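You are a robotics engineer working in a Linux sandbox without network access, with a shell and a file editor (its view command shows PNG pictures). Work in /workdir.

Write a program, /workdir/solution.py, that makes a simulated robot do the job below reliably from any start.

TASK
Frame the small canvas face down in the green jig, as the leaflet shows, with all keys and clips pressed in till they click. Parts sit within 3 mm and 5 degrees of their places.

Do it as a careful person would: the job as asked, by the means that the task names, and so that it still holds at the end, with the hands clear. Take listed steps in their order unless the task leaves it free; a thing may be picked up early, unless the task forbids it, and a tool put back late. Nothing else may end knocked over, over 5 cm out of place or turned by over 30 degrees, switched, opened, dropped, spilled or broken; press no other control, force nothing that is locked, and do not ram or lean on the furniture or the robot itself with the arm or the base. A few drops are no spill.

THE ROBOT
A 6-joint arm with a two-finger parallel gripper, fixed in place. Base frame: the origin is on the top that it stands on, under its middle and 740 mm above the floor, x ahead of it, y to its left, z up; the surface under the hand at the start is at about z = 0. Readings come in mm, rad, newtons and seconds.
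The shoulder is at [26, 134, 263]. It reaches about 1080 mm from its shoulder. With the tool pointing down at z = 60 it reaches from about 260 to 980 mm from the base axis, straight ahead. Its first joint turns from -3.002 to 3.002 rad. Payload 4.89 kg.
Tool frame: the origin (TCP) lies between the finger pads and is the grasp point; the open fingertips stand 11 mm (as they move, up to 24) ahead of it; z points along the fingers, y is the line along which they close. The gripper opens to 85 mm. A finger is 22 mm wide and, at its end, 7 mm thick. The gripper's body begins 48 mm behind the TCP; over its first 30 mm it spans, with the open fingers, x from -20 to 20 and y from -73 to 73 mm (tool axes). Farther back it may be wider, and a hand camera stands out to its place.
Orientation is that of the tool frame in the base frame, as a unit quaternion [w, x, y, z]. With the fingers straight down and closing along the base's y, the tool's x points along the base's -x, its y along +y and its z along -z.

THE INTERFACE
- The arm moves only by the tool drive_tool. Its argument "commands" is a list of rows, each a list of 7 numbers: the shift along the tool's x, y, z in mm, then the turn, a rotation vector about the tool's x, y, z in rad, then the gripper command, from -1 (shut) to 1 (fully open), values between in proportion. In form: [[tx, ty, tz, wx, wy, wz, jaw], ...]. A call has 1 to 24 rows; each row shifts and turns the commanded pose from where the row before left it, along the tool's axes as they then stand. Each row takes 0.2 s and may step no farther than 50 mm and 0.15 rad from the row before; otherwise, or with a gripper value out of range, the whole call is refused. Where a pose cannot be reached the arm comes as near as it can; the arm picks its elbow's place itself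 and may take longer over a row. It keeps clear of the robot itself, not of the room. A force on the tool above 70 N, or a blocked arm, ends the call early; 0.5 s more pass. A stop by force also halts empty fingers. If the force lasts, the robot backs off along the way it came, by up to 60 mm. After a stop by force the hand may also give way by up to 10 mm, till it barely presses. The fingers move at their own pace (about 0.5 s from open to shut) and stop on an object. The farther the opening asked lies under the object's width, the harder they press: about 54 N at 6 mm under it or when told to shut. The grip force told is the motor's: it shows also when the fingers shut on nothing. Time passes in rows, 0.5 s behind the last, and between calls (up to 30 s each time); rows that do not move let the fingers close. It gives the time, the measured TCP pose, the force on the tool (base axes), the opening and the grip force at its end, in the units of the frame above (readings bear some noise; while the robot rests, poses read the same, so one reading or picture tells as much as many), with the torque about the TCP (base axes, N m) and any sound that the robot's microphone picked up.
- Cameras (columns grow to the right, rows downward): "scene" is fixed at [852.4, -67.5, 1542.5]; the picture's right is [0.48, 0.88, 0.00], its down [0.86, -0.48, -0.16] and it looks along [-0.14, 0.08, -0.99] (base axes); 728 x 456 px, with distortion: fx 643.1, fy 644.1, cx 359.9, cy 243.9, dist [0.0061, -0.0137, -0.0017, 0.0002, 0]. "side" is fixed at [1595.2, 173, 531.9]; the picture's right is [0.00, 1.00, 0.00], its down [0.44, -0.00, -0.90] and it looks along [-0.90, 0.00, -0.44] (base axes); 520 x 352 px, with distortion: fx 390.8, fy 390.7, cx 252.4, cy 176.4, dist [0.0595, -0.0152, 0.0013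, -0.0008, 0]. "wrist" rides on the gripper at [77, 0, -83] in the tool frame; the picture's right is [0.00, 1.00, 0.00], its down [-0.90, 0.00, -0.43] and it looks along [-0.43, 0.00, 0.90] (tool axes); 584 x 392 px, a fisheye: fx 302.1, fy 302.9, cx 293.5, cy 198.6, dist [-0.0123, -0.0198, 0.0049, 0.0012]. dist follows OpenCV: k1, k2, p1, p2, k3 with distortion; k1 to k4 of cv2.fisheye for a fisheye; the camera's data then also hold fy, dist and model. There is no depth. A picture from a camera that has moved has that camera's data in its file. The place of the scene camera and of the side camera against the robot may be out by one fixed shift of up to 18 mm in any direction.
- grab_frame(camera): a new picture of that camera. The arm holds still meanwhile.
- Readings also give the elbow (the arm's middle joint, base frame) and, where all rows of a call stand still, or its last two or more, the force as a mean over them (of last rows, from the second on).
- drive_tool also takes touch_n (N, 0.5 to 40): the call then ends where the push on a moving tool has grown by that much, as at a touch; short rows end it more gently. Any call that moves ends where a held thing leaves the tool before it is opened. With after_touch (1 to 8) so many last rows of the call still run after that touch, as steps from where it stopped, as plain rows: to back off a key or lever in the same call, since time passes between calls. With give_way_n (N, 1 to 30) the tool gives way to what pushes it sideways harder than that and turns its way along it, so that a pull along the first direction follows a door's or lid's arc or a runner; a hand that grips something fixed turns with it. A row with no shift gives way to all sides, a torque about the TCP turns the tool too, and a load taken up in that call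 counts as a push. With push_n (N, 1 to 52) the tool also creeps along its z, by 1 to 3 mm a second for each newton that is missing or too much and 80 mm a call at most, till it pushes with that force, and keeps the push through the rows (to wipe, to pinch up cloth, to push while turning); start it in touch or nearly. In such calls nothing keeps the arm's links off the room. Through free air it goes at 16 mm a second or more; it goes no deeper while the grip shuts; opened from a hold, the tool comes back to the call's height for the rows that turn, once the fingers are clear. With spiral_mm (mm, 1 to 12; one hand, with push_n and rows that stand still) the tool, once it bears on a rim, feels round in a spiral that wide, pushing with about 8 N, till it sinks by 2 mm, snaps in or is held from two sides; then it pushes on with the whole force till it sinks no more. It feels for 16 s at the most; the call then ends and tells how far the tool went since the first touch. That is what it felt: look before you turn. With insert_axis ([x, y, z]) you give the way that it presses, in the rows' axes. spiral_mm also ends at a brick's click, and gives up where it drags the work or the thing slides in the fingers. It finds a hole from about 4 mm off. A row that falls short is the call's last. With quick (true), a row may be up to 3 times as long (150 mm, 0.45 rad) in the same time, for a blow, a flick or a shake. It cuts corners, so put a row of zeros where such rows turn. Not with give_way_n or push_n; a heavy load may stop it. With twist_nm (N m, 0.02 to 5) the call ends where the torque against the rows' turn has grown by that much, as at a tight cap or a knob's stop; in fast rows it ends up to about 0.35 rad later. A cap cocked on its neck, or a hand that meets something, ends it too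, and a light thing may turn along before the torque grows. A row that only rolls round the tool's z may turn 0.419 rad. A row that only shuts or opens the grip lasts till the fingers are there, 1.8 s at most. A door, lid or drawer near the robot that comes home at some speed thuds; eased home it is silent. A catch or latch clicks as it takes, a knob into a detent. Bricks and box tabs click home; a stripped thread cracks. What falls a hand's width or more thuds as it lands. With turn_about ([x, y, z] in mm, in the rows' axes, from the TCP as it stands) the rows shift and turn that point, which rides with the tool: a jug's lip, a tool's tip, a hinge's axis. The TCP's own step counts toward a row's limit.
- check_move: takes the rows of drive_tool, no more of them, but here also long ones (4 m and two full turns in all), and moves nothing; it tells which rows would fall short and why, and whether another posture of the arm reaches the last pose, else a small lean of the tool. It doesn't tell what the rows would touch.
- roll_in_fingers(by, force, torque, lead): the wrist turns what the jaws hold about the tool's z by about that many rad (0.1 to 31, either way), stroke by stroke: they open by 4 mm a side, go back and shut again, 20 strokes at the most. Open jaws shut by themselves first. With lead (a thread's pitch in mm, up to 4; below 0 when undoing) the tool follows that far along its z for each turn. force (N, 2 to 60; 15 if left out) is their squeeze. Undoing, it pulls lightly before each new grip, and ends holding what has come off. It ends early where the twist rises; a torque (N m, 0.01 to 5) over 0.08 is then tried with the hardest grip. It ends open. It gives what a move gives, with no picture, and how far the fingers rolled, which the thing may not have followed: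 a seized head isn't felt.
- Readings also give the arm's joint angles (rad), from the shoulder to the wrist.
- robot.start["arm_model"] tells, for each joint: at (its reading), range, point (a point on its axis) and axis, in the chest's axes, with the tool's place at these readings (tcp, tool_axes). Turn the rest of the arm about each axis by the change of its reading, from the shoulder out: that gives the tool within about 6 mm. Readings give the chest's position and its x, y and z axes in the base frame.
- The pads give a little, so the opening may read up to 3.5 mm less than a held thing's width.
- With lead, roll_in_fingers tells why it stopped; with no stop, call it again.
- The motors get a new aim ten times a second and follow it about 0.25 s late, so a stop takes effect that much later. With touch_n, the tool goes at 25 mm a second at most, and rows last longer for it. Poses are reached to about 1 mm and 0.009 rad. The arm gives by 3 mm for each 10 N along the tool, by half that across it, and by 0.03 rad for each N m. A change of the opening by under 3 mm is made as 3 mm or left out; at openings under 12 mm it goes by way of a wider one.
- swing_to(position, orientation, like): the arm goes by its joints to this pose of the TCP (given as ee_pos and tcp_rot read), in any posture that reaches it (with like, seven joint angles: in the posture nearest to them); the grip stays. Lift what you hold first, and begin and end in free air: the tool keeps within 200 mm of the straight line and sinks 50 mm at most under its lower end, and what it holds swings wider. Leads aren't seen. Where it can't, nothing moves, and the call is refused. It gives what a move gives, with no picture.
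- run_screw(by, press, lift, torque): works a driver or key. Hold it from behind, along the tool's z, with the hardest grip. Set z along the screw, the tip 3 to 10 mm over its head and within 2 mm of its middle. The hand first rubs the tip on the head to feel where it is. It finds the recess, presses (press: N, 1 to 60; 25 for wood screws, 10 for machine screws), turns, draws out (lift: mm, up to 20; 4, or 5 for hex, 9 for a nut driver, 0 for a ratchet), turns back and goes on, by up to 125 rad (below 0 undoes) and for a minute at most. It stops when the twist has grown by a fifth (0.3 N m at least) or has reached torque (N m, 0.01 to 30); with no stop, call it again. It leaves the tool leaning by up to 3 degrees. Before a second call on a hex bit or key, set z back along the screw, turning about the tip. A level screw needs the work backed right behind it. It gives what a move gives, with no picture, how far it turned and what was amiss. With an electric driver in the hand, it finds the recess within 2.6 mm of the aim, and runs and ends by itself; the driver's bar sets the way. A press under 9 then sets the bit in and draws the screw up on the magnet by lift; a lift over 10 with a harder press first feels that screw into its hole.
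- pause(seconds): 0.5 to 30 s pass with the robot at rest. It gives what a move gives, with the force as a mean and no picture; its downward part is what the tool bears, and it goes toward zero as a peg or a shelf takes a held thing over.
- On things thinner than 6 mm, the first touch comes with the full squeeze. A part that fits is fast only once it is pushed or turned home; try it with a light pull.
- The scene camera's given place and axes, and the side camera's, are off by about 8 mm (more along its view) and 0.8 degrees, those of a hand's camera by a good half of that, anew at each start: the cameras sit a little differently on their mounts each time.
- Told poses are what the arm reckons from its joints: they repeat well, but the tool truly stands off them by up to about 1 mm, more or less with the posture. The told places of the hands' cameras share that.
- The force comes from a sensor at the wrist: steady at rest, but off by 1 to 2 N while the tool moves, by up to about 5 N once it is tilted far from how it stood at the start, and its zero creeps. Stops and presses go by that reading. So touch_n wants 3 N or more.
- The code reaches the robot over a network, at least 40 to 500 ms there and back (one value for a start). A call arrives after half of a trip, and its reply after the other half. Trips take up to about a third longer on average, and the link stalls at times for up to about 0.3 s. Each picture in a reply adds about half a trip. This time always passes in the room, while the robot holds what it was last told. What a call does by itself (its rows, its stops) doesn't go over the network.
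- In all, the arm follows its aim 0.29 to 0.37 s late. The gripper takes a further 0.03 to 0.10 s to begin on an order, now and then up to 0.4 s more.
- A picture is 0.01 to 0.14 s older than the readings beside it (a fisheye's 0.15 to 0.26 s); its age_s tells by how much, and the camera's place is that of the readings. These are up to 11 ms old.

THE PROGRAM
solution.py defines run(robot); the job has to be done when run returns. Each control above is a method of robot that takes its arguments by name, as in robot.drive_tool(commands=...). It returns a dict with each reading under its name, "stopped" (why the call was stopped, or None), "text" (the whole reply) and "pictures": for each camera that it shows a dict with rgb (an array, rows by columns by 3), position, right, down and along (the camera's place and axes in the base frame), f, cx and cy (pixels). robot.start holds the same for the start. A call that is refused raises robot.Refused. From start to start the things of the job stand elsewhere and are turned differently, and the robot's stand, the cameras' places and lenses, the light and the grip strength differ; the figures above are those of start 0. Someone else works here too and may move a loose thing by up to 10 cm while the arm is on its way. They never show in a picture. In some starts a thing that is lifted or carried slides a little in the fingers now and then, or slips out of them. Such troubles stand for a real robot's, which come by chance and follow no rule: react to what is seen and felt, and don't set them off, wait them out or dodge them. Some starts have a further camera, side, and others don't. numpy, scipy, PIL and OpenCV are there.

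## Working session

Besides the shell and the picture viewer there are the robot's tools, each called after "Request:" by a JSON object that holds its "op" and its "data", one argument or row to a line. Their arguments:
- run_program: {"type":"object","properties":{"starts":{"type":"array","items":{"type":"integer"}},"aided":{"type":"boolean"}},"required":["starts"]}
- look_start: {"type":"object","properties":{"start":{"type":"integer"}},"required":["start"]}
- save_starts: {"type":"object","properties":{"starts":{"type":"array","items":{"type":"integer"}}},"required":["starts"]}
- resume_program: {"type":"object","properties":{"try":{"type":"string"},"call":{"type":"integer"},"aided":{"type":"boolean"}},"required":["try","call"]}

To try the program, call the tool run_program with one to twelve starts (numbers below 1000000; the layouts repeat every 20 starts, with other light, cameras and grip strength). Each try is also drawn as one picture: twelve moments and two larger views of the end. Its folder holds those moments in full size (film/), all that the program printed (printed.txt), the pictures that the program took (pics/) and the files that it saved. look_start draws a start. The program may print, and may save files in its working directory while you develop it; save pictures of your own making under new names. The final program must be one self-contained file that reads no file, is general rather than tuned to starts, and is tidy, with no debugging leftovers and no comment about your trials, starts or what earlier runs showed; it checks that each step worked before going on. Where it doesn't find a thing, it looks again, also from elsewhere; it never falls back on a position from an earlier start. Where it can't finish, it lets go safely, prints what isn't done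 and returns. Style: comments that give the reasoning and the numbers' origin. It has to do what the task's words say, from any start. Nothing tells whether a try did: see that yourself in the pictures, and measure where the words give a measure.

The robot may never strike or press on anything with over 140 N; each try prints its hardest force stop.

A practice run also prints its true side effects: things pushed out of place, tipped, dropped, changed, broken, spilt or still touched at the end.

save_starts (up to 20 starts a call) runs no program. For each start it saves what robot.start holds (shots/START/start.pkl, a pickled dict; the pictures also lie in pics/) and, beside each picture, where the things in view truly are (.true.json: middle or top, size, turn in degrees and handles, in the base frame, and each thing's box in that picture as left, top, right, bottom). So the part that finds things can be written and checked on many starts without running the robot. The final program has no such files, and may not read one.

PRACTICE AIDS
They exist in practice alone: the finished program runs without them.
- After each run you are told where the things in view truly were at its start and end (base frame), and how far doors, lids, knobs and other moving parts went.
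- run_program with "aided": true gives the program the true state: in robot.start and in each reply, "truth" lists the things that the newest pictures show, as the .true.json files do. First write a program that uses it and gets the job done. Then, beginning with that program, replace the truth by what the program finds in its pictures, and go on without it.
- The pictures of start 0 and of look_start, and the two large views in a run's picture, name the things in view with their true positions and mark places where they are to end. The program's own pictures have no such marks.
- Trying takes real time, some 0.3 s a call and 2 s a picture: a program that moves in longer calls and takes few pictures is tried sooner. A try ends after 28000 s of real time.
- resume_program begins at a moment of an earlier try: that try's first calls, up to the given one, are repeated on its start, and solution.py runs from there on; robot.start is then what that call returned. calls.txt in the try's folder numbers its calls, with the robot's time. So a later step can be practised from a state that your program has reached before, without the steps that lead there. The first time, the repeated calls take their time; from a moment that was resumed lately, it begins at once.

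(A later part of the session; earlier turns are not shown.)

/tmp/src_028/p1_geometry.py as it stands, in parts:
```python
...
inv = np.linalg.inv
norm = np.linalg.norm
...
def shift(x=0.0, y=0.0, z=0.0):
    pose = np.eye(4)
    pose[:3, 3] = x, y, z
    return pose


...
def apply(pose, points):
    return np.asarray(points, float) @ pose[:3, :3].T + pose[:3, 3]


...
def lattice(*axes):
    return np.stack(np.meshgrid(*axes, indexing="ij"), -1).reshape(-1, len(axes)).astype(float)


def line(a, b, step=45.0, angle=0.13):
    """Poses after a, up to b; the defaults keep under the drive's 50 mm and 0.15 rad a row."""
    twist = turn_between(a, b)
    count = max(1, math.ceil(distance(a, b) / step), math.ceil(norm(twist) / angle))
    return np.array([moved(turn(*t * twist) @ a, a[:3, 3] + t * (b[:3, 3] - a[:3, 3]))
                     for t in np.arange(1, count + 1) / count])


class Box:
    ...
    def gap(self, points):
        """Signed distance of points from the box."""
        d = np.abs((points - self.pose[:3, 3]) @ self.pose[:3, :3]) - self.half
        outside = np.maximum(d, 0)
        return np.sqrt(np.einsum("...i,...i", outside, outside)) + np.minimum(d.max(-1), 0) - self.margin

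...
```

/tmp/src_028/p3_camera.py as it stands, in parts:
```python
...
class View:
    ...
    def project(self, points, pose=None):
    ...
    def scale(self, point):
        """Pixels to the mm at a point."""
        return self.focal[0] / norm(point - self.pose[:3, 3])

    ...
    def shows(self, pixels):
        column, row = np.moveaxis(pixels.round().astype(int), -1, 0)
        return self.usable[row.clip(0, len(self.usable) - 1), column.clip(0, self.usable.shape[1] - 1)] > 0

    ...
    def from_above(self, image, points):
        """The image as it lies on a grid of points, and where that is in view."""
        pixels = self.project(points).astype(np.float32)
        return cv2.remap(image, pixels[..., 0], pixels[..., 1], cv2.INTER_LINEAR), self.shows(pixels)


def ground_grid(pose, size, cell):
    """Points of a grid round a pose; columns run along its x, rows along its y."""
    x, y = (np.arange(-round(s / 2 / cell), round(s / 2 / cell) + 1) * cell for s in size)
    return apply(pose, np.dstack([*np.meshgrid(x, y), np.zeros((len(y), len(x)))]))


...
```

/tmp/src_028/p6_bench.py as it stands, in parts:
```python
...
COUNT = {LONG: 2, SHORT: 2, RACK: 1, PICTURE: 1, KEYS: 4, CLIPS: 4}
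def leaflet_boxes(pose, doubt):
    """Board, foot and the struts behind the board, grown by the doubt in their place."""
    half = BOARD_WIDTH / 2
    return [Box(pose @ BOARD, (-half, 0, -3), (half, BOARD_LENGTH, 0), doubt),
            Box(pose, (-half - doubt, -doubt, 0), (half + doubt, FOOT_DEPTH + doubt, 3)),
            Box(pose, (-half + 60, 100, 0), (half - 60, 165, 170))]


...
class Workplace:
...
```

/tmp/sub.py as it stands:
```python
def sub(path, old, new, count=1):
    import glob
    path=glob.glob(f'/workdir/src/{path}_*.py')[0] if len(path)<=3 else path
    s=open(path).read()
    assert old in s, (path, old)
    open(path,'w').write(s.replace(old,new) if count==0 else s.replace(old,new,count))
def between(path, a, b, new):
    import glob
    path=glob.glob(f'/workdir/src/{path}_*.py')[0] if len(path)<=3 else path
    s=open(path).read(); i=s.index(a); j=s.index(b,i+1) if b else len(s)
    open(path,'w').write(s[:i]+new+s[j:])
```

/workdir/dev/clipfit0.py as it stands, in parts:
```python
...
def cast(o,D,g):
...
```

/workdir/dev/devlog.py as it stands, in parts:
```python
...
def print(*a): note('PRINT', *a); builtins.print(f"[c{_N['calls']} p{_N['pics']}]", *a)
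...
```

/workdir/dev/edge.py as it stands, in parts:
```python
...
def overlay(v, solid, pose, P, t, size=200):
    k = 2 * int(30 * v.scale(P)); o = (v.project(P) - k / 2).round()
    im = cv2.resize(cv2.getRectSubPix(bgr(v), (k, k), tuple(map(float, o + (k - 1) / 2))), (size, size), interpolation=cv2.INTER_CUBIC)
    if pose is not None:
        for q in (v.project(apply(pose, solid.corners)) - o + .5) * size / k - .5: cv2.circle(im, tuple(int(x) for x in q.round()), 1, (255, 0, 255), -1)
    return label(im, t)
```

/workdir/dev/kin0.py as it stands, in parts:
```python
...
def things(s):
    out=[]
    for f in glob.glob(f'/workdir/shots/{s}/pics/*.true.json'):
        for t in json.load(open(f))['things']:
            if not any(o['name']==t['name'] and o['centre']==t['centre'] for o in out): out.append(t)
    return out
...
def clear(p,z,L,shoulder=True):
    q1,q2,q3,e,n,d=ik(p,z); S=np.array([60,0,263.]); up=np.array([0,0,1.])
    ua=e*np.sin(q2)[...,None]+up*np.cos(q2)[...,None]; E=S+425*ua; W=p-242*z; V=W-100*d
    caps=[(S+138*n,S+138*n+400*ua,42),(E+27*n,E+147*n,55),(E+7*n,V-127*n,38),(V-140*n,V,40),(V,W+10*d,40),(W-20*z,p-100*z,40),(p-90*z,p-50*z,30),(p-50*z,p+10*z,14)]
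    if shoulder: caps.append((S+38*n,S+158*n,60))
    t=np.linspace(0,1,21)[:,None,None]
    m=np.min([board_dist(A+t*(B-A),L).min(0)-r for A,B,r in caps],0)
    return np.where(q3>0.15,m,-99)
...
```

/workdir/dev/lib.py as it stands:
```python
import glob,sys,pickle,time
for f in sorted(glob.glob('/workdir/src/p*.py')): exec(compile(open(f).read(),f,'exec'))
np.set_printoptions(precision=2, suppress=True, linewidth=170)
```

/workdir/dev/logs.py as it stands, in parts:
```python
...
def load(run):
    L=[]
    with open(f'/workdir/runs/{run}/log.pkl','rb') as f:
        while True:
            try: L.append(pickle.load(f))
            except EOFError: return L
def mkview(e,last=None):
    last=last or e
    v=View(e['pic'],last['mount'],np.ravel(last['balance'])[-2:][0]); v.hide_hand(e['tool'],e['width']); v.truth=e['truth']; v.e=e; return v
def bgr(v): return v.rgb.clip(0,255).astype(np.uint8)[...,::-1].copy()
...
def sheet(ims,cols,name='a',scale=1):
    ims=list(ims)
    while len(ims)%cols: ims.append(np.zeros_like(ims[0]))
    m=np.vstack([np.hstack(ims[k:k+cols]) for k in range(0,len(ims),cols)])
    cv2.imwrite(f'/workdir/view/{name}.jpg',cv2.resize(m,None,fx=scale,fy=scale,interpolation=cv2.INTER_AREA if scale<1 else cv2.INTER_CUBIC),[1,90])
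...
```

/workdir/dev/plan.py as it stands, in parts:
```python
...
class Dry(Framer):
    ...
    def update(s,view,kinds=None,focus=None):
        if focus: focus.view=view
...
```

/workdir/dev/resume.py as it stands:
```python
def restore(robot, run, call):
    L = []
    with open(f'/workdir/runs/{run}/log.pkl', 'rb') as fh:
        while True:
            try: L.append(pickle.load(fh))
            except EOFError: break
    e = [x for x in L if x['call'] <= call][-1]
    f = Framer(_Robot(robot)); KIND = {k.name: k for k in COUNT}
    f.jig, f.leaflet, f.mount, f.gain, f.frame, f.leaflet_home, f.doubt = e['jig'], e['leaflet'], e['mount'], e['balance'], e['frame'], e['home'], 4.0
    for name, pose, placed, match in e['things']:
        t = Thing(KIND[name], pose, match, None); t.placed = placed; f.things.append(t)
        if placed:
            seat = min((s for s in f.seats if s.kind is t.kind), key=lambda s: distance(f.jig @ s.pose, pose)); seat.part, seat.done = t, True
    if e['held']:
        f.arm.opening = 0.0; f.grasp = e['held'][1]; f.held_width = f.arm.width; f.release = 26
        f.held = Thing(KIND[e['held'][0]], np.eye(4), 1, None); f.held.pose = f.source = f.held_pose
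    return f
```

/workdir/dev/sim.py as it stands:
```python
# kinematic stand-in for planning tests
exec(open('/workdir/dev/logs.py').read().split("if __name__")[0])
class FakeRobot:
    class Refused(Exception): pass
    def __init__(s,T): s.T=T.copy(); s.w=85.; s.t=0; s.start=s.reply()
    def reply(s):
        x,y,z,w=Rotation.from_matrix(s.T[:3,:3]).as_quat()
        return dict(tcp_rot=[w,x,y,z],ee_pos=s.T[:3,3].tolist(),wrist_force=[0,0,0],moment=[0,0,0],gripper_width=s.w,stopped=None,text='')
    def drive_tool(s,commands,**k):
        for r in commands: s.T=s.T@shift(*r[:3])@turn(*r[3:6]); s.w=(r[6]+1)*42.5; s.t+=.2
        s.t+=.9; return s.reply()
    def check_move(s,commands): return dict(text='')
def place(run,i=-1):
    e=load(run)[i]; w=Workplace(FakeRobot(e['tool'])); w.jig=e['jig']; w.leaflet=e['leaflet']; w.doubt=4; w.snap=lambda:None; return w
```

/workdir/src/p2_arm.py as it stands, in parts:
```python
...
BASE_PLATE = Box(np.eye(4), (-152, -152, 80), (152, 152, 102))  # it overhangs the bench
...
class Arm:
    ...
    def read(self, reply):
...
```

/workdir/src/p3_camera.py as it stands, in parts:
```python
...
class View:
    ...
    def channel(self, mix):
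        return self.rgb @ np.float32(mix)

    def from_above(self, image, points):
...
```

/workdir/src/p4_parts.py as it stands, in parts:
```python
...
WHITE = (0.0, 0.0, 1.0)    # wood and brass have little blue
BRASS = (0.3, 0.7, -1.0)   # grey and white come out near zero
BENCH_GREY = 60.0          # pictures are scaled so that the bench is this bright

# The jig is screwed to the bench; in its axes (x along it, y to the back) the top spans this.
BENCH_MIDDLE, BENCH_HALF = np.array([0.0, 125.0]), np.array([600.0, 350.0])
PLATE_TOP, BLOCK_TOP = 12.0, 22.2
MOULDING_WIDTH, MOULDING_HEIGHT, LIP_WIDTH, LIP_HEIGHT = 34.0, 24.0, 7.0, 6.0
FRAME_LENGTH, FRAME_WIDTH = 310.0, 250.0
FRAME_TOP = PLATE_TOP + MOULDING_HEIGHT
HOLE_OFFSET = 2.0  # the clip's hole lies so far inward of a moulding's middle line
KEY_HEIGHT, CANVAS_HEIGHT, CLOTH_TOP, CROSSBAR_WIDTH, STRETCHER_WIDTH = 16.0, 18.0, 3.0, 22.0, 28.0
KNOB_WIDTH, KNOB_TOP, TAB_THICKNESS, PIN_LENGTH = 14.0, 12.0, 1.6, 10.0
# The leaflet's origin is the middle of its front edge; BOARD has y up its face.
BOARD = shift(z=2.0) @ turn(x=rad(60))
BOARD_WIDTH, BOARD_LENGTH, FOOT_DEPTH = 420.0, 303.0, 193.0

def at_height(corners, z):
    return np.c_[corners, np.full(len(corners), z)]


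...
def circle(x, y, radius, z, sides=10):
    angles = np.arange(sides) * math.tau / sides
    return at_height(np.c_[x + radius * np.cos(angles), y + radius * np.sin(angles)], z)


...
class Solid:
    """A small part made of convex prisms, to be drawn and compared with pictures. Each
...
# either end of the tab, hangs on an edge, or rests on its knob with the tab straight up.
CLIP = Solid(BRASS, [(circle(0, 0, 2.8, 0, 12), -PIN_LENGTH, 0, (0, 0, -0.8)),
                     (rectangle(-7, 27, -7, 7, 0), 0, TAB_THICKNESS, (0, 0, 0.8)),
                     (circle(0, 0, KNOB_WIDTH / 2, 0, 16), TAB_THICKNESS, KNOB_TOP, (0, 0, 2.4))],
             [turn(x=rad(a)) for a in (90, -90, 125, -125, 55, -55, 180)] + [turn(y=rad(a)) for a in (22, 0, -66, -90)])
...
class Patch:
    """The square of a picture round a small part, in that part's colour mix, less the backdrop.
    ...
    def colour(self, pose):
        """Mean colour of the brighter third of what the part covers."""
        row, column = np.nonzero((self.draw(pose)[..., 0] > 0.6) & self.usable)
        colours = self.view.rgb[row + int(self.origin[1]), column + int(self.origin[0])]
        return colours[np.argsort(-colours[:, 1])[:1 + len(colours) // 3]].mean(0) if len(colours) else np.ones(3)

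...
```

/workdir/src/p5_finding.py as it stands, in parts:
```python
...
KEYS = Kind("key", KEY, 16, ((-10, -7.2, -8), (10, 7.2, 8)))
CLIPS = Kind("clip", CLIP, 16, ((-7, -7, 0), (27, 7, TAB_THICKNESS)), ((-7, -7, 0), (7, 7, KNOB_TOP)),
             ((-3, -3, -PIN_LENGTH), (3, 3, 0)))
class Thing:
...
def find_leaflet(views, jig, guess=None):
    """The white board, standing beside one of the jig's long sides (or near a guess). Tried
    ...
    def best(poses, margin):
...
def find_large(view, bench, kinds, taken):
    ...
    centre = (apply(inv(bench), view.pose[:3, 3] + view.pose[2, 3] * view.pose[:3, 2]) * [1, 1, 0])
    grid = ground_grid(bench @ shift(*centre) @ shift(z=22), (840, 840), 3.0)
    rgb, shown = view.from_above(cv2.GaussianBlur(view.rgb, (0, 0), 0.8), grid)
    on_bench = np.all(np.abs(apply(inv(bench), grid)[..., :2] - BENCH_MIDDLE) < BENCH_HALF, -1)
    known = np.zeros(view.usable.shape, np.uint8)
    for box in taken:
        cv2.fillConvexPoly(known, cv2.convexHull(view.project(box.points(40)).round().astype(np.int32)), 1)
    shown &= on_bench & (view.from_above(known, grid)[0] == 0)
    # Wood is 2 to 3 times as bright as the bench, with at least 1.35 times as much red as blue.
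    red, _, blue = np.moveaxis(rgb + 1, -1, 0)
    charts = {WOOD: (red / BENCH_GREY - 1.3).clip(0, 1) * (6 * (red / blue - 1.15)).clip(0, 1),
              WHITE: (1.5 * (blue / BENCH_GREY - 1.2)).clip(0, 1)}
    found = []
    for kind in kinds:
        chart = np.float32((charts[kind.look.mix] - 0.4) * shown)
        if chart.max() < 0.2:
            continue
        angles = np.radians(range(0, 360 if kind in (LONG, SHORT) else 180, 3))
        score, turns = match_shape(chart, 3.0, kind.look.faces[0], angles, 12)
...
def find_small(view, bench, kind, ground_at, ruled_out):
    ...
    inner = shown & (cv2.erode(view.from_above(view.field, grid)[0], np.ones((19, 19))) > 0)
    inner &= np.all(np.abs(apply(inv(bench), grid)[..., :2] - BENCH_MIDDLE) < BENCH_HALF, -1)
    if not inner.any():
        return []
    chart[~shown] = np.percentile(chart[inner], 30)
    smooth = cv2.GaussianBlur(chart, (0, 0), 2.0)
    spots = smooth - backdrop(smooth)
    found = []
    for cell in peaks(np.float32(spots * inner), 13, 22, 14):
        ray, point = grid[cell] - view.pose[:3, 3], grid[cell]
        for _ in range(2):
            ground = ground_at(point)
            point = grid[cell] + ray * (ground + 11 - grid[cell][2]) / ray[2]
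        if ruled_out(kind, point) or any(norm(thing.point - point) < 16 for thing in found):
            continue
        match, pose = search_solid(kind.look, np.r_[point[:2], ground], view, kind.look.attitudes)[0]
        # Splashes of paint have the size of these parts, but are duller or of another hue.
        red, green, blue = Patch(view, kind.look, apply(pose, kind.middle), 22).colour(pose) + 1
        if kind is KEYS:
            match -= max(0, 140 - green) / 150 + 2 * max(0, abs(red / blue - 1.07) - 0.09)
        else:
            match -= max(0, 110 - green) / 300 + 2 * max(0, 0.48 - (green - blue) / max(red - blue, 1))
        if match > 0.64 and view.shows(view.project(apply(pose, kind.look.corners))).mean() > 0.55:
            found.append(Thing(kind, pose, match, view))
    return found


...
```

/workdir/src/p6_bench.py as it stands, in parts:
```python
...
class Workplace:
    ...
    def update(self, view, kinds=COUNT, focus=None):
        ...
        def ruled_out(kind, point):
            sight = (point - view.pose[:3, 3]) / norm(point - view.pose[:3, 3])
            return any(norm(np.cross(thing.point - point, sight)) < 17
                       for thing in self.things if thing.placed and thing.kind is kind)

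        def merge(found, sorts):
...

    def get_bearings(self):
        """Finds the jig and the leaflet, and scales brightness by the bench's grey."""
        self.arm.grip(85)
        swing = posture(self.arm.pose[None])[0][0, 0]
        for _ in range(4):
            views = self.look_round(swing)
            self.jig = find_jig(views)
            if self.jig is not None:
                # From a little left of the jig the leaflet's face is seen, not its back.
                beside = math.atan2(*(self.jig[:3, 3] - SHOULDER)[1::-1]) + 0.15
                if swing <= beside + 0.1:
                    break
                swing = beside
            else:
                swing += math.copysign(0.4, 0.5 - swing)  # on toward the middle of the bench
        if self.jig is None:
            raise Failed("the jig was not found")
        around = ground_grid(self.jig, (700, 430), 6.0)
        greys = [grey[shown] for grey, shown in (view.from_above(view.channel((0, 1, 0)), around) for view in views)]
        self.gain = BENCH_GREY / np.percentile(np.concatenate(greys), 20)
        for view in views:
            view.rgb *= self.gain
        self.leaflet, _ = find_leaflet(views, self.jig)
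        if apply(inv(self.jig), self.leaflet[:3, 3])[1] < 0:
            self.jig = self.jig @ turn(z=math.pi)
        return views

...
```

```bash
cd /workdir; export OMP_NUM_THREADS=1 OPENBLAS_NUM_THREADS=1; cat > /tmp/e9.py <<'E'
exec(open('/tmp/sub.py').read())
sub('p3','''        return self.rgb @ np.float32(mix)
''','''        return mix(self.rgb) if callable(mix) else self.rgb @ np.float32(mix)
''')
E
python /tmp/e9.py
cat > dev/clipbench.py <<'E'
exec(open('dev/sim.py').read())
from multiprocessing import Pool
KIND={k.name:k for k in COUNT}
S=pickle.load(open('/tmp/clipset.pkl','rb'))
def gam(p,a,b,k,off=10):
    def f(rgb):
        r,g,bl=np.moveaxis((cv2.GaussianBlur(rgb,(0,0),.6)+off)**p if p else np.log(cv2.GaussianBlur(rgb,(0,0),.6)+off),-1,0)
        return np.float32(k*np.minimum(g-bl-a*(r-g),b*(r-bl)).clip(0))
    return f
if os.path.exists('/tmp/var.py'): exec(open('/tmp/var.py').read())
def one(k):
    e=S[k]; v=mkview(e); w=Workplace(FakeRobot(e['tool'])); w.jig=e['jig']; w.leaflet=e['leaflet']; w.doubt=4
    for n,p,pl,m in e['things']:
        t=Thing(KIND[n],p,m,None); t.placed=pl
        if pl or not t.kind.small: w.things.append(t)
    w.update(v,[CLIPS]); F=[t for t in w.things if t.view is v]; res=[]; used=[]
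    for t in e['truth']:
        if t['name']!='canvas clip': continue
        P=np.array(t['centre'],float)
        if any(th.placed and th.kind is CLIPS and norm(th.point-P)<15 for th in w.things): continue
        sight=(P-v.pose[:3,3])/norm(P-v.pose[:3,3]); c=[f for f in F if norm(np.cross(f.point-P,sight))<14]; used+=c
        ray=np.linspace(P,v.pose[:3,3],60)
        good=v.shows(v.project(P+lattice([-22,0,22],[-22,0,22],[0]))).all() and norm((P-v.pose[:3,3])[:2])<.75*v.pose[2,3] and min(b.gap(ray).min() for b in leaflet_boxes(w.leaflet,10)+[BASE_PLATE])>6
        if good: res.append(('T',k,P,c[0].match if c else 0,norm((c[0].point-P)[:2]) if c else 0,t['tilt'],v.scale(P),c[0].pose if c else None))
    res+=[('F',k,f.point,f.match,0,0,v.scale(f.point),f.pose) for f in F if f not in used]
    return res
def bench(name,idx):
    t0=time.time()
    with Pool(2) as p: R=sum(p.map(one,idx,4),[])
    pickle.dump(R,open(f'/tmp/bench_{name}.pkl','wb'))
    s=f"{name} {time.time()-t0:.0f}s"
    for lab,sel in (('flat',lambda r:abs(r[5]-90)<8 and r[2][2]<10),('odd',lambda r:not(abs(r[5]-90)<8 and r[2][2]<10))):
        m=np.array([r[3] for r in R if r[0]=='T' and sel(r)]); er=[r[4] for r in R if r[0]=='T' and sel(r) and r[3]]
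        s+=f" | {lab} n{len(m)} miss {np.sum(m==0)} <.8 {np.sum(m<.8)} <.9 {np.sum(m<.9)} err {np.median(er):.1f}/{np.percentile(er,95):.1f}"
    m=np.array([r[3] for r in R if r[0]=='F']); print(s,f"| false {len(m)} >.75 {np.sum(m>.75)} >.85 {np.sum(m>.85)}",flush=True)
if __name__=='__main__':
    cv2.setNumThreads(1); idx=range(0,len(S),int(sys.argv[1]))
    for name in sys.argv[2:]:
        if name!='src': CLIP.mix=eval(name)
        bench(name,idx)
E
time python dev/clipbench.py 2 src "gam(1,.69,.5,2.2)" "gam(.5,.9,.6,50)" "gam(0,1.2,.8,200)"
```

```text
src 68s | flat n102 miss 1 <.8 1 <.9 10 err 0.8/1.6 | odd n45 miss 22 <.8 30 <.9 33 err 2.1/10.3 | false 45 >.75 19 >.85 5
gam(1,.69,.5,2.2) 71s | flat n102 miss 9 <.8 9 <.9 18 err 0.8/1.7 | odd n45 miss 4 <.8 13 <.9 21 err 1.0/10.4 | false 61 >.75 10 >.85 0
gam(.5,.9,.6,50) 81s | flat n102 miss 11 <.8 24 <.9 70 err 1.0/2.3 | odd n45 miss 5 <.8 27 <.9 39 err 1.6/8.6 | false 61 >.75 11 >.85 1
gam(0,1.2,.8,200) 73s | flat n102 miss 28 <.8 77 <.9 102 err 1.2/10.3 | odd n45 miss 24 <.8 40 <.9 43 err 2.9/12.0 | false 48 >.75 11 >.85 0
real	4m53.957s
user	9m29.917s
sys	0m4.427s
```

```bash
cd /workdir; export OMP_NUM_THREADS=1 OPENBLAS_NUM_THREADS=1; cat > dev/benchshow.py <<'E'
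exec(open('dev/clipbench.py').read().split("if __name__")[0]); exec(open('dev/edge.py').read())
R=pickle.load(open(f'/tmp/bench_{sys.argv[1]}.pkl','rb')); sel=eval('lambda r:'+sys.argv[2]); ims=[]; seen=[]
for r in sorted(R,key=lambda r:r[3]*(1 if r[0]=='T' else -1)):
    e=S[r[1]]
    if sel(r) and sum(run==e['run'] and norm(p-r[2])<20 for run,p in seen)<2:
        seen.append((e['run'],r[2])); im=overlay(mkview(e),CLIP,None,r[2],'',110)
        cv2.putText(im,f"{r[0]}{r[3]:.2f}",(2,12),0,.42,(0,255,255),1); cv2.putText(im,e['run'].replace('_start','/')+f":{e['i']}",(2,106),0,.4,(0,255,255),1); ims.append(im)
sheet(ims[:int(sys.argv[3]) if len(sys.argv)>3 else 48],12)
E
python dev/benchshow.py "gam(1,.69,.5,2.2)" "r[0]=='T' and r[3]<.85 or r[0]=='F' and r[3]>.72"
```

```text
(no output)
```

View /workdir/view/a.jpg

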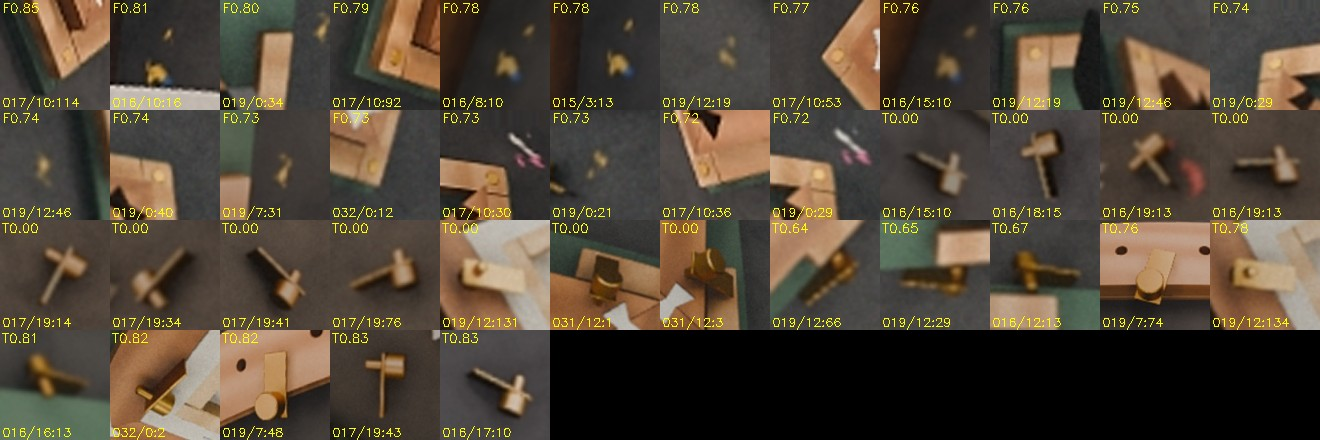

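```bash
cd /workdir; export OMP_NUM_THREADS=1 OPENBLAS_NUM_THREADS=1; cat > /tmp/b1.py <<'E'
exec(open('dev/clipbench.py').read().split("if __name__")[0])
R=pickle.load(open('/tmp/bench_src.pkl','rb'))
out={}
def samp(v,P):
    px=v.project(P); ok=v.shows(px); px=px[ok].round().astype(int); return v.rgb[px[:,1],px[:,0]]
for run in dict.fromkeys(e['run'] for e in S):
    L=load({'031_start12':'019_start12','032_start0':'019_start0'}.get(run,run)); last=L[-1]; W=[];G=[];Wh=[]
    for e in L:
        if e['by'].startswith(('look<calibrate','look_round')):
            v=mkview(e,last); jig=last['jig']
            if e['by'].startswith('look<'): W.append(samp(v,apply(jig,[(i*x,j*y,22.2) for i in(-1,1) for j in(-1,1) for x,y in ((120,134),(135,134),(164,90),(164,105))])))
            else: G.append(samp(v,ground_grid(jig,(700,430),6.).reshape(-1,3))); Wh.append(samp(v,apply(L[20 if len(L)>30 else -1]['home' if len(L)>30 else 'leaflet']@BOARD,[(x,y,0) for x in range(-200,200,10) for y in range(10,290,10)])))
    W=np.median(np.vstack(W),0); G=np.vstack(G); G=np.median(G[np.abs(G[:,1]-60)<12],0); Wh=np.vstack(Wh); Wh=np.median(Wh[Wh[:,1]>np.percentile(Wh[:,1],50)],0)
    C=[Patch(mkview(S[r[1]]),CLIP,r[2],22).colour(r[7]) for r in R if r[0]=='T' and r[3]>.85 and S[r[1]]['run']==run]
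    C=np.median(C,0) if C else np.ones(3)
    f=lambda c:f"{c[0]/c[1]:.2f} {c[2]/c[1]:.2f} ({c[1]:3.0f})"
    print(f"{run:12s} wood",f(W),'bench',f(G),'white',f(Wh),'brass',f(C),'| brass/wood',f(C/W)[:9],'wood/white',f(W/Wh)[:9],'bench/white',f(G/Wh)[:9]); out[run]=(W,G,Wh)
pickle.dump(out,open('/tmp/cast.pkl','wb'))
E
python /tmp/b1.py
```

```text
015_start0   wood 1.24 0.76 (149) bench 1.00 0.99 ( 63) white 1.02 0.95 (176) brass 1.24 0.60 (157) | brass/wood 1.00 0.79 wood/white 1.22 0.80 bench/white 0.98 1.03
015_start1   wood 1.27 0.79 (147) bench 1.06 0.96 ( 61) white 1.05 0.95 (165) brass 1.30 0.54 (128) | brass/wood 1.03 0.68 wood/white 1.21 0.83 bench/white 1.00 1.00
015_start2   wood 1.28 0.78 (145) bench 1.07 0.95 ( 62) white 1.06 0.94 (174) brass 1.27 0.63 (139) | brass/wood 0.99 0.80 wood/white 1.21 0.83 bench/white 1.01 1.00
015_start3   wood 1.25 0.79 (148) bench 1.06 0.99 ( 60) white 1.04 0.97 (168) brass 1.22 0.70 (152) | brass/wood 0.97 0.89 wood/white 1.21 0.81 bench/white 1.02 1.02
015_start4   wood 1.32 0.75 (148) bench 1.09 0.92 ( 61) white 1.08 0.93 (172) brass 1.29 0.63 (148) | brass/wood 0.98 0.84 wood/white 1.22 0.81 bench/white 1.01 0.99
015_start5   wood 1.22 0.80 (145) bench 1.05 0.92 ( 62) white 1.03 0.94 (158) brass 1.15 0.71 (151) | brass/wood 0.95 0.89 wood/white 1.18 0.85 bench/white 1.02 0.98
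015_start6   wood 1.18 0.84 (143) bench 1.13 0.86 ( 63) white 1.06 0.93 (146) brass 1.20 0.71 (125) | brass/wood 1.02 0.85 wood/white 1.11 0.90 bench/white 1.07 0.92
015_start7   wood 1.22 0.84 (145) bench 1.12 0.92 ( 62) white 1.07 0.95 (148) brass 1.33 0.60 (127) | brass/wood 1.09 0.71 wood/white 1.14 0.88 bench/white 1.04 0.97
016_start8   wood 1.21 0.81 (131) bench 1.08 0.93 ( 61) white 1.04 0.96 (163) brass 1.20 0.71 (123) | brass/wood 1.00 0.88 wood/white 1.17 0.85 bench/white 1.04 0.97
016_start9   wood 1.28 0.78 (143) bench 1.06 0.94 ( 61) white 1.05 0.95 (166) brass 1.25 0.63 (133) | brass/wood 0.98 0.81 wood/white 1.22 0.82 bench/white 1.01 1.00
016_start10  wood 1.28 0.77 (147) bench 1.10 0.95 ( 60) white 1.06 0.96 (173) brass 1.28 0.64 (150) | brass/wood 1.00 0.83 wood/white 1.22 0.81 bench/white 1.04 1.00
016_start12  wood 1.24 0.77 (145) bench 1.03 0.94 ( 62) white 1.02 0.96 (166) brass 1.25 0.61 (128) | brass/wood 1.01 0.79 wood/white 1.21 0.80 bench/white 1.01 0.98
016_start13  wood 1.26 0.81 (141) bench 1.09 0.94 ( 61) white 1.05 0.95 (166) brass 1.29 0.68 (130) | brass/wood 1.02 0.84 wood/white 1.19 0.85 bench/white 1.03 0.99
016_start14  wood 1.23 0.80 (144) bench 1.07 0.92 ( 62) white 1.05 0.93 (162) brass 1.24 0.67 (136) | brass/wood 1.00 0.84 wood/white 1.18 0.85 bench/white 1.02 0.99
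016_start15  wood 1.22 0.86 (119) bench 1.10 0.94 ( 62) white 1.06 0.97 (137) brass 1.25 0.70 (110) | brass/wood 1.03 0.81 wood/white 1.15 0.89 bench/white 1.04 0.98
016_start16  wood 1.28 0.77 (149) bench 1.06 0.93 ( 60) white 1.04 0.95 (169) brass 1.24 0.65 (146) | brass/wood 0.97 0.85 wood/white 1.23 0.81 bench/white 1.02 0.98
016_start17  wood 1.21 0.86 (140) bench 1.05 1.00 ( 62) white 1.04 1.01 (152) brass 1.18 0.79 (158) | brass/wood 0.97 0.92 wood/white 1.16 0.85 bench/white 1.01 0.99
016_start18  wood 1.23 0.86 (122) bench 1.10 0.98 ( 60) white 1.08 0.96 (141) brass 1.23 0.76 (122) | brass/wood 1.00 0.89 wood/white 1.14 0.89 bench/white 1.02 1.02
016_start19  wood 1.23 0.84 (133) bench 1.20 0.85 ( 62) white 1.10 0.92 (148) brass 1.29 0.69 (119) | brass/wood 1.05 0.83 wood/white 1.12 0.91 bench/white 1.09 0.92
017_start10  wood 1.29 0.78 (150) bench 1.08 0.95 ( 61) white 1.06 0.96 (176) brass 1.27 0.64 (162) | brass/wood 0.98 0.82 wood/white 1.22 0.81 bench/white 1.02 1.00
017_start19  wood 1.24 0.84 (136) bench 1.19 0.84 ( 62) white 1.11 0.92 (151) brass 1.26 0.72 (128) | brass/wood 1.02 0.86 wood/white 1.13 0.91 bench/white 1.08 0.92
019_start0   wood 1.24 0.77 (149) bench 1.00 0.99 ( 63) white 1.02 0.96 (179) brass 1.28 0.60 (138) | brass/wood 1.03 0.77 wood/white 1.21 0.80 bench/white 0.98 1.03
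019_start7   wood 1.26 0.82 (147) bench 1.12 0.92 ( 64) white 1.07 0.95 (154) brass 1.29 0.58 (129) | brass/wood 1.02 0.70 wood/white 1.18 0.87 bench/white 1.04 0.97
019_start12  wood 1.24 0.78 (149) bench 1.03 0.96 ( 62) white 1.02 0.96 (170) brass 1.29 0.56 (131) | brass/wood 1.05 0.72 wood/white 1.21 0.81 bench/white 1.01 0.99
031_start12  wood 1.24 0.78 (149) bench 1.03 0.96 ( 62) white 1.02 0.96 (170) brass 1.00 1.00 (  1) | brass/wood 0.81 1.29 wood/white 1.21 0.81 bench/white 1.01 0.99
032_start0   wood 1.24 0.77 (149) bench 1.00 0.99 ( 63) white 1.02 0.96 (179) brass 1.23 0.62 (156) | brass/wood 0.99 0.81 wood/white 1.21 0.80 bench/white 0.98 1.03
```

```bash
cd /workdir; export OMP_NUM_THREADS=1 OPENBLAS_NUM_THREADS=1; cat > /tmp/e10.py <<'E'
exec(open('/tmp/sub.py').read())
sub('p5','(6 * (red / blue - 1.15))','(6 * (red / blue - 1.05))')
sub('p5','Wood is 2 to 3 times as bright as the bench, with at least 1.35 times as much red as blue.','Wood is 2 to 3 times as bright as the bench, with at least 1.22 times as much red as blue.')
sub('p5','abs(red / blue - 1.07) - 0.09','abs(red / blue - 0.97) - 0.08')
sub('p6','''        self.gain = BENCH_GREY / np.percentile(np.concatenate(greys), 20)
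        for view in views:
            view.rgb *= self.gain
        self.leaflet, _ = find_leaflet(views, self.jig)
''','''        self.regrade(views, BENCH_GREY / np.percentile(np.concatenate(greys), 20))
        self.leaflet, _ = find_leaflet(views, self.jig)
        page = ground_grid(self.leaflet @ BOARD @ shift(y=BOARD_LENGTH / 2), (BOARD_WIDTH - 40, BOARD_LENGTH - 40), 10.0)
        paper = np.vstack([rgb[shown] for rgb, shown in (view.from_above(view.rgb, page) for view in views)])
        paper = np.median(paper[paper[:, 1] >= np.median(paper[:, 1])], 0) if len(paper) else np.ones(3)
        self.regrade(views, paper[1] / paper)
''')
sub('p6','''    def get_bearings(self):
        """Finds the jig and the leaflet, and scales brightness by the bench's grey."""
''','''    def regrade(self, views, factor):
        self.gain = self.gain * factor
        for view in views:
            view.rgb *= np.float32(factor)

    def get_bearings(self):
        """Finds the jig and the leaflet. The bench's grey then sets the pictures' brightness,
        and the leaflet's paper their white."""
''')
E
python /tmp/e10.py
python - <<'E'
import pickle,numpy as np
S=pickle.load(open('/tmp/clipset.pkl','rb')); C=pickle.load(open('/tmp/cast.pkl','rb'))
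for e in S:
    w=C[e['run']][2]; e['balance']=np.ravel(e['balance'])[-2:][0]*w[1]/w
pickle.dump(S,open('/tmp/clipset.pkl','wb'))
s=open('dev/logs.py').read()
s=s.replace("np.ravel(last['balance'])[-2:][0]","last['balance']").replace("""            except EOFError: return L
""","""            except EOFError: break
    if run[:3]<'033':
        w=CAST.get(run,[np.array([1.05,1,.95])]*3)[2]
        for e in L: e['balance']=np.ravel(e['balance'])[-2:][0]*w[1]/w
    return L
CAST=pickle.load(open('/workdir/dev/cast.pkl','rb'))
""")
open('dev/logs.py','w').write(s)
E
cp /tmp/cast.pkl dev/cast.pkl
cat > /tmp/var.py <<'E'
def mn(a,k,p=1.,blur=.8):
    def f(rgb):
        r,g,b=np.moveaxis(cv2.GaussianBlur(rgb,(0,0),blur),-1,0)
        c=np.minimum(k*(g-b-a*(r-g)),rgb@np.float32(BRASS)).clip(0)
        return np.float32(c*((g+20)/150)**(p-1))
    return f
E
time python dev/clipbench.py 2 src "mn(.9,3)" "mn(.8,3)" "mn(.9,4,.6)"
```

```text
src 53s | flat n102 miss 3 <.8 4 <.9 19 err 0.8/1.7 | odd n45 miss 19 <.8 30 <.9 32 err 1.5/10.4 | false 41 >.75 19 >.85 7
mn(.9,3) 65s | flat n102 miss 3 <.8 5 <.9 24 err 0.8/1.8 | odd n45 miss 4 <.8 13 <.9 24 err 1.1/9.8 | false 66 >.75 11 >.85 1
mn(.8,3) 71s | flat n102 miss 3 <.8 4 <.9 20 err 0.8/1.7 | odd n45 miss 4 <.8 14 <.9 20 err 1.1/7.8 | false 90 >.75 24 >.85 3
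mn(.9,4,.6) 82s | flat n102 miss 1 <.8 6 <.9 35 err 0.7/1.9 | odd n45 miss 4 <.8 16 <.9 24 err 1.3/7.8 | false 97 >.75 26 >.85 2
real	4m33.009s
user	8m49.238s
sys	0m5.922s
```

```bash
cd /workdir; export OMP_NUM_THREADS=1 OPENBLAS_NUM_THREADS=1; cat > /tmp/b2.py <<'E'
exec(open('dev/clipbench.py').read().split("if __name__")[0])
import collections
R=pickle.load(open(f'/tmp/bench_{sys.argv[1]}.pkl','rb'))
C=collections.defaultdict(list)
for r in R:
    if r[0]=='F':
        p=apply(inv(S[r[1]]['jig']),r[2])[:2]
        k=next((k for k in C if norm(np.subtract(k,p))<25),tuple(int(x) for x in p.round())); C[k].append(round(float(r[3]),2))
for k,v in sorted(C.items(),key=lambda t:-len(t[1])): print(k,len(v),max(v),end=' | ')
E
python /tmp/b2.py "mn(.9,3)"; python dev/benchshow.py "mn(.9,3)" "r[0]=='T' and r[3]<.86" 36
```

```text
(-206, 78) 14 0.81 | (-163, -135) 12 0.84 | (-162, 135) 9 0.74 | (215, 442) 7 0.88 | (149, 133) 6 0.77 | (158, -132) 6 0.75 | (13, 176) 6 0.79 | (119, 85) 2 0.69 | (-244, -61) 1 0.7 | (178, 135) 1 0.8 | (118, -88) 1 0.75 | (-188, -144) 1 0.74 | 
```

View /workdir/view/a.jpg

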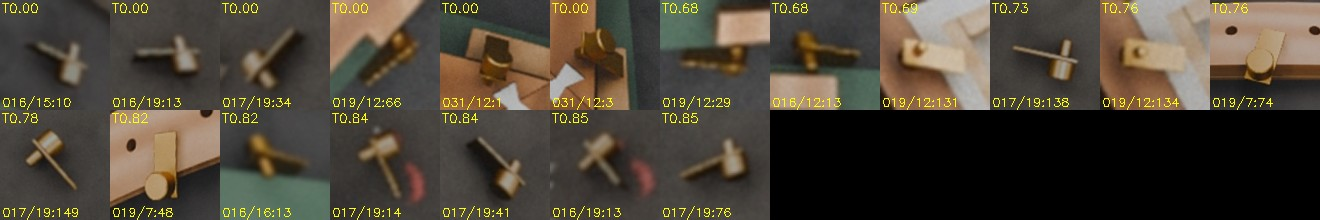

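```bash
cd /workdir; export OMP_NUM_THREADS=1 OPENBLAS_NUM_THREADS=1; cat >> /tmp/var.py <<'E'
def mk(lum=.9,a=.9,k=3,op=7,frac=.45):
    def f(rgb):
        r,g,b=np.moveaxis(cv2.GaussianBlur(rgb,(0,0),.8),-1,0)
        plain=rgb@np.float32((.3,.7,-lum)); hue=k*(g-b-a*(r-g))
        other=np.uint8((r>1.3*BENCH_GREY)&(hue<frac*plain))
        other=cv2.dilate(cv2.morphologyEx(other,cv2.MORPH_OPEN,np.ones((op,op))),np.ones((7,7)))
        return np.float32(np.where(other,np.minimum(plain,np.maximum(hue,(1-lum)*BENCH_GREY)),plain))
    return f
E
cat > /tmp/e11.py <<'E'
exec(open('/tmp/sub.py').read())
sub('p5','2 * max(0, 0.48 - (green - blue) / max(red - blue, 1))','3 * max(0, 0.52 - (green - blue) / max(red - blue, 1))')
sub('p5','''        if match > 0.64 and''','''        view.dbg = getattr(view, 'dbg', []) + [(apply(pose, kind.middle), match, red, green, blue, spots[cell])]
        if match > 0.64 and''')
E
python /tmp/e11.py
time python dev/clipbench.py 2 "mk()" "mk(.8)" "mk(.9,.8)"; python /tmp/b2.py "mk()"
```

```text
mk() 74s | flat n102 miss 1 <.8 1 <.9 7 err 0.7/1.5 | odd n45 miss 4 <.8 11 <.9 36 err 1.7/9.1 | false 79 >.75 18 >.85 1
mk(.8) 79s | flat n102 miss 1 <.8 2 <.9 2 err 0.7/1.5 | odd n45 miss 5 <.8 26 <.9 37 err 2.2/10.2 | false 61 >.75 12 >.85 1
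mk(.9,.8) 80s | flat n102 miss 1 <.8 1 <.9 7 err 0.7/1.5 | odd n45 miss 4 <.8 12 <.9 28 err 1.3/9.9 | false 98 >.75 42 >.85 5
(-166, -135) 16 0.84 | (-171, 140) 15 0.81 | (-206, 78) 12 0.8 | (161, 133) 11 0.78 | (215, 443) 7 0.87 | (23, 181) 7 0.77 | (161, -134) 6 0.79 | (237, -93) 1 0.75 | (118, -88) 1 0.77 | (-376, -80) 1 0.64 | (193, 98) 1 0.64 | (113, 80) 1 0.72 | 
real	3m54.043s
user	7m35.952s
sys	0m4.245s
```

```bash
cd /workdir; export OMP_NUM_THREADS=1 OPENBLAS_NUM_THREADS=1; cat > /tmp/e12.py <<'E'
exec(open('/tmp/sub.py').read())
sub('p4','''BRASS = (0.3, 0.7, -1.0)   # grey and white come out near zero
BENCH_GREY = 60.0          # pictures are scaled so that the bench is this bright
''','''BENCH_GREY = 60.0          # pictures are scaled so that the bench is this bright


def brass(rgb):
    """On the dark bench, yellow with a little brightness shows brass best. Near wood or white
    only its hue does: that mix is zero for both of them, but grainier."""
    red, green, blue = np.moveaxis(cv2.GaussianBlur(rgb, (0, 0), 0.8), -1, 0)
    yellow = rgb @ np.float32((0.3, 0.7, -0.85))
    hue = 3 * (green - blue - 0.83 * (red - green))
    pale = np.uint8((red > 1.3 * BENCH_GREY) & (hue < 0.45 * yellow))
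    pale = cv2.dilate(cv2.morphologyEx(pale, cv2.MORPH_OPEN, np.ones((9, 9))), np.ones((41, 41)))
    return np.where(pale, np.minimum(yellow, np.maximum(hue, 0.15 * BENCH_GREY)), yellow)

''')
sub('p4','CLIP = Solid(BRASS,','CLIP = Solid(brass,')
sub('p4','''NOTCH = ''','''SCREWS = at_height(lattice([-164.6, 164.6], [-134.6, 134.6]), BLOCK_TOP)  # brass, in the blocks' corners
NOTCH = ''')
sub('p6','''            return any(norm(np.cross(thing.point - point, sight)) < 17
                       for thing in self.things if thing.placed and thing.kind is kind)
''','''            known = [(thing.point, 17) for thing in self.things if thing.placed and thing.kind is kind]
            known += [(screw, 6) for screw in apply(self.jig, SCREWS)]
            return any(norm(np.cross(spot - point, sight)) < radius for spot, radius in known)
''')
sub('p3','''        return mix(self.rgb) if callable(mix) else self.rgb @ np.float32(mix)
''','''        return mix(self.rgb) if callable(mix) else self.rgb @ np.float32(mix)
''')
E
python /tmp/e12.py; time python dev/clipbench.py 1 src; python /tmp/b2.py src;  python dev/benchshow.py src "r[0]=='T' and r[3]<.8 or r[0]=='F' and r[3]>.76" 48
```

```text
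src 118s | flat n187 miss 2 <.8 4 <.9 17 err 0.7/1.6 | odd n86 miss 13 <.8 33 <.9 50 err 1.0/6.7 | false 47 >.75 10 >.85 2
(-204, 79) 17 0.81 | (215, 442) 12 0.86 | (22, 181) 9 0.75 | (118, -88) 2 0.77 | (152, 80) 2 0.88 | (189, 90) 2 0.68 | (-244, -52) 1 0.64 | (110, -213) 1 0.75 | (126, -54) 1 0.64 | 
real	1m58.822s
user	3m50.641s
sys	0m2.824s
```

View /workdir/view/a.jpg

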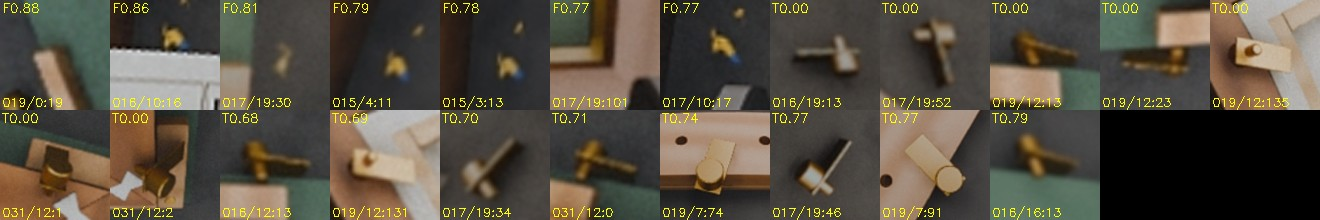

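```bash
cd /workdir; export OMP_NUM_THREADS=1 OPENBLAS_NUM_THREADS=1; cat > /tmp/b3.py <<'E'
exec(open('dev/clipbench.py').read().split("if __name__")[0])
_fs=find_small; D=[]
def find_small(view,*a): r=_fs(view,*a); D.append(view); return r
def two(k):
    D.clear(); one(k); v=D[-1]; out=[]
    for p,m,r,g,b,s in getattr(v,'dbg',[]):
        sight=(p-v.pose[:3,3])/norm(p-v.pose[:3,3]); t=any(t['name']=='canvas clip' and norm(np.cross(t['centre']-p,sight))<14 for t in S[k]['truth'])
        hue=(g-b)/max(r-b,1); raw=m+max(0,110-g)/300+3*max(0,.52-hue)
        out.append((t,raw,hue,g,s,v.scale(p),k,(r-b)/g,*p))
    return out
cv2.setNumThreads(1)
with Pool(2) as p: R=np.array(sum(p.map(two,range(len(S)),4),[]),float)
np.save('/tmp/b3.npy',R)
im=np.full((420,1260,3),255,np.uint8)
for t,raw,hue,g,s,sc,k,sat,*_ in R:
    for j,x in enumerate(((hue-.3)/.5,g/250,s/100)): cv2.circle(im,(int(420*j+400*np.clip(x,0,1)),int(410-400*(raw-.3)/.7)),2,(0,150,0) if t else (0,0,255),-1)
for j in range(3):
    for q in np.arange(0,1.01,.2): cv2.line(im,(int(420*j+400*q),0),(int(420*j+400*q),420),(200,200,200))
for q in np.arange(.3,1.01,.1): y=int(410-400*(q-.3)/.7); cv2.line(im,(0,y),(1260,y),(200,200,200)); cv2.putText(im,f"{q:.1f}",(0,y),0,.4,(0,0,0))
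sheet([im],1)
E
python /tmp/b3.py
```

```text
(no output)
```

View /workdir/view/a.jpg

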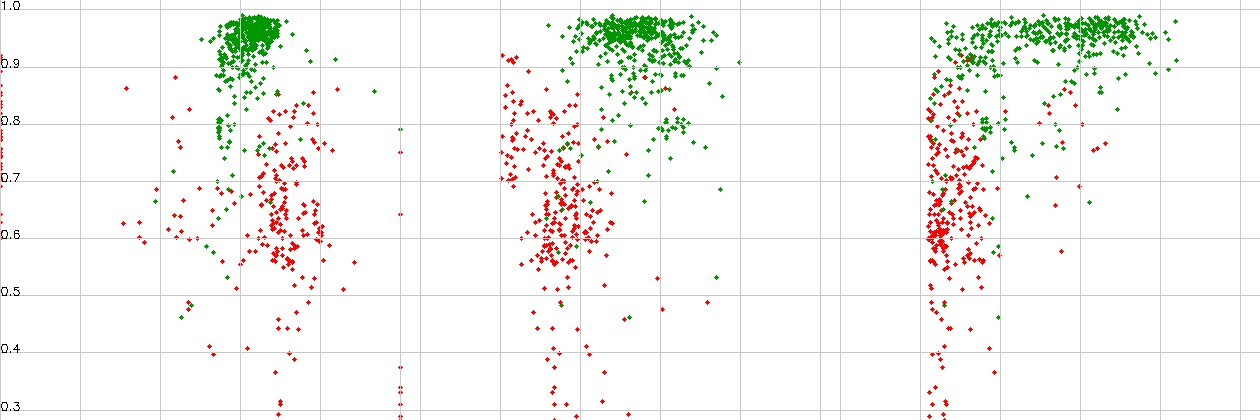

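```bash
cd /workdir; export OMP_NUM_THREADS=1 OPENBLAS_NUM_THREADS=1; cat > /tmp/e13.py <<'E'
exec(open('/tmp/sub.py').read())
sub('p5','3 * max(0, 0.52 - (green - blue) / max(red - blue, 1))','3 * max(0, abs((green - blue) / max(red - blue, 1) - 0.6) - 0.05)')
sub('p5','13, 22, 14)','13, 22 if kind is KEYS else 15, 14)')
sub('p5','''        view.dbg = getattr(view, 'dbg', []) + [(apply(pose, kind.middle), match, red, green, blue, spots[cell])]
''','')
E
python /tmp/e13.py; time python dev/clipbench.py 1 src; python /tmp/b2.py src;  python dev/benchshow.py src "r[0]=='T' and r[3]<.8 or r[0]=='F' and r[3]>.74" 48
```

```text
src 140s | flat n187 miss 1 <.8 6 <.9 18 err 0.7/1.6 | odd n86 miss 13 <.8 33 <.9 50 err 1.0/5.2 | false 57 >.75 4 >.85 0
(22, 181) 18 0.75 | (-197, 73) 16 0.81 | (215, 442) 6 0.73 | (118, -88) 5 0.72 | (189, 90) 2 0.68 | (364, -166) 1 0.71 | (110, -213) 1 0.75 | (134, 216) 1 0.75 | (91, 77) 1 0.71 | (-91, -46) 1 0.7 | (120, 83) 1 0.69 | (126, -54) 1 0.64 | (152, 80) 1 0.79 | (-614, 235) 1 0.75 | (261, -37) 1 0.67 | 
real	2m20.869s
user	4m35.008s
sys	0m2.616s
```

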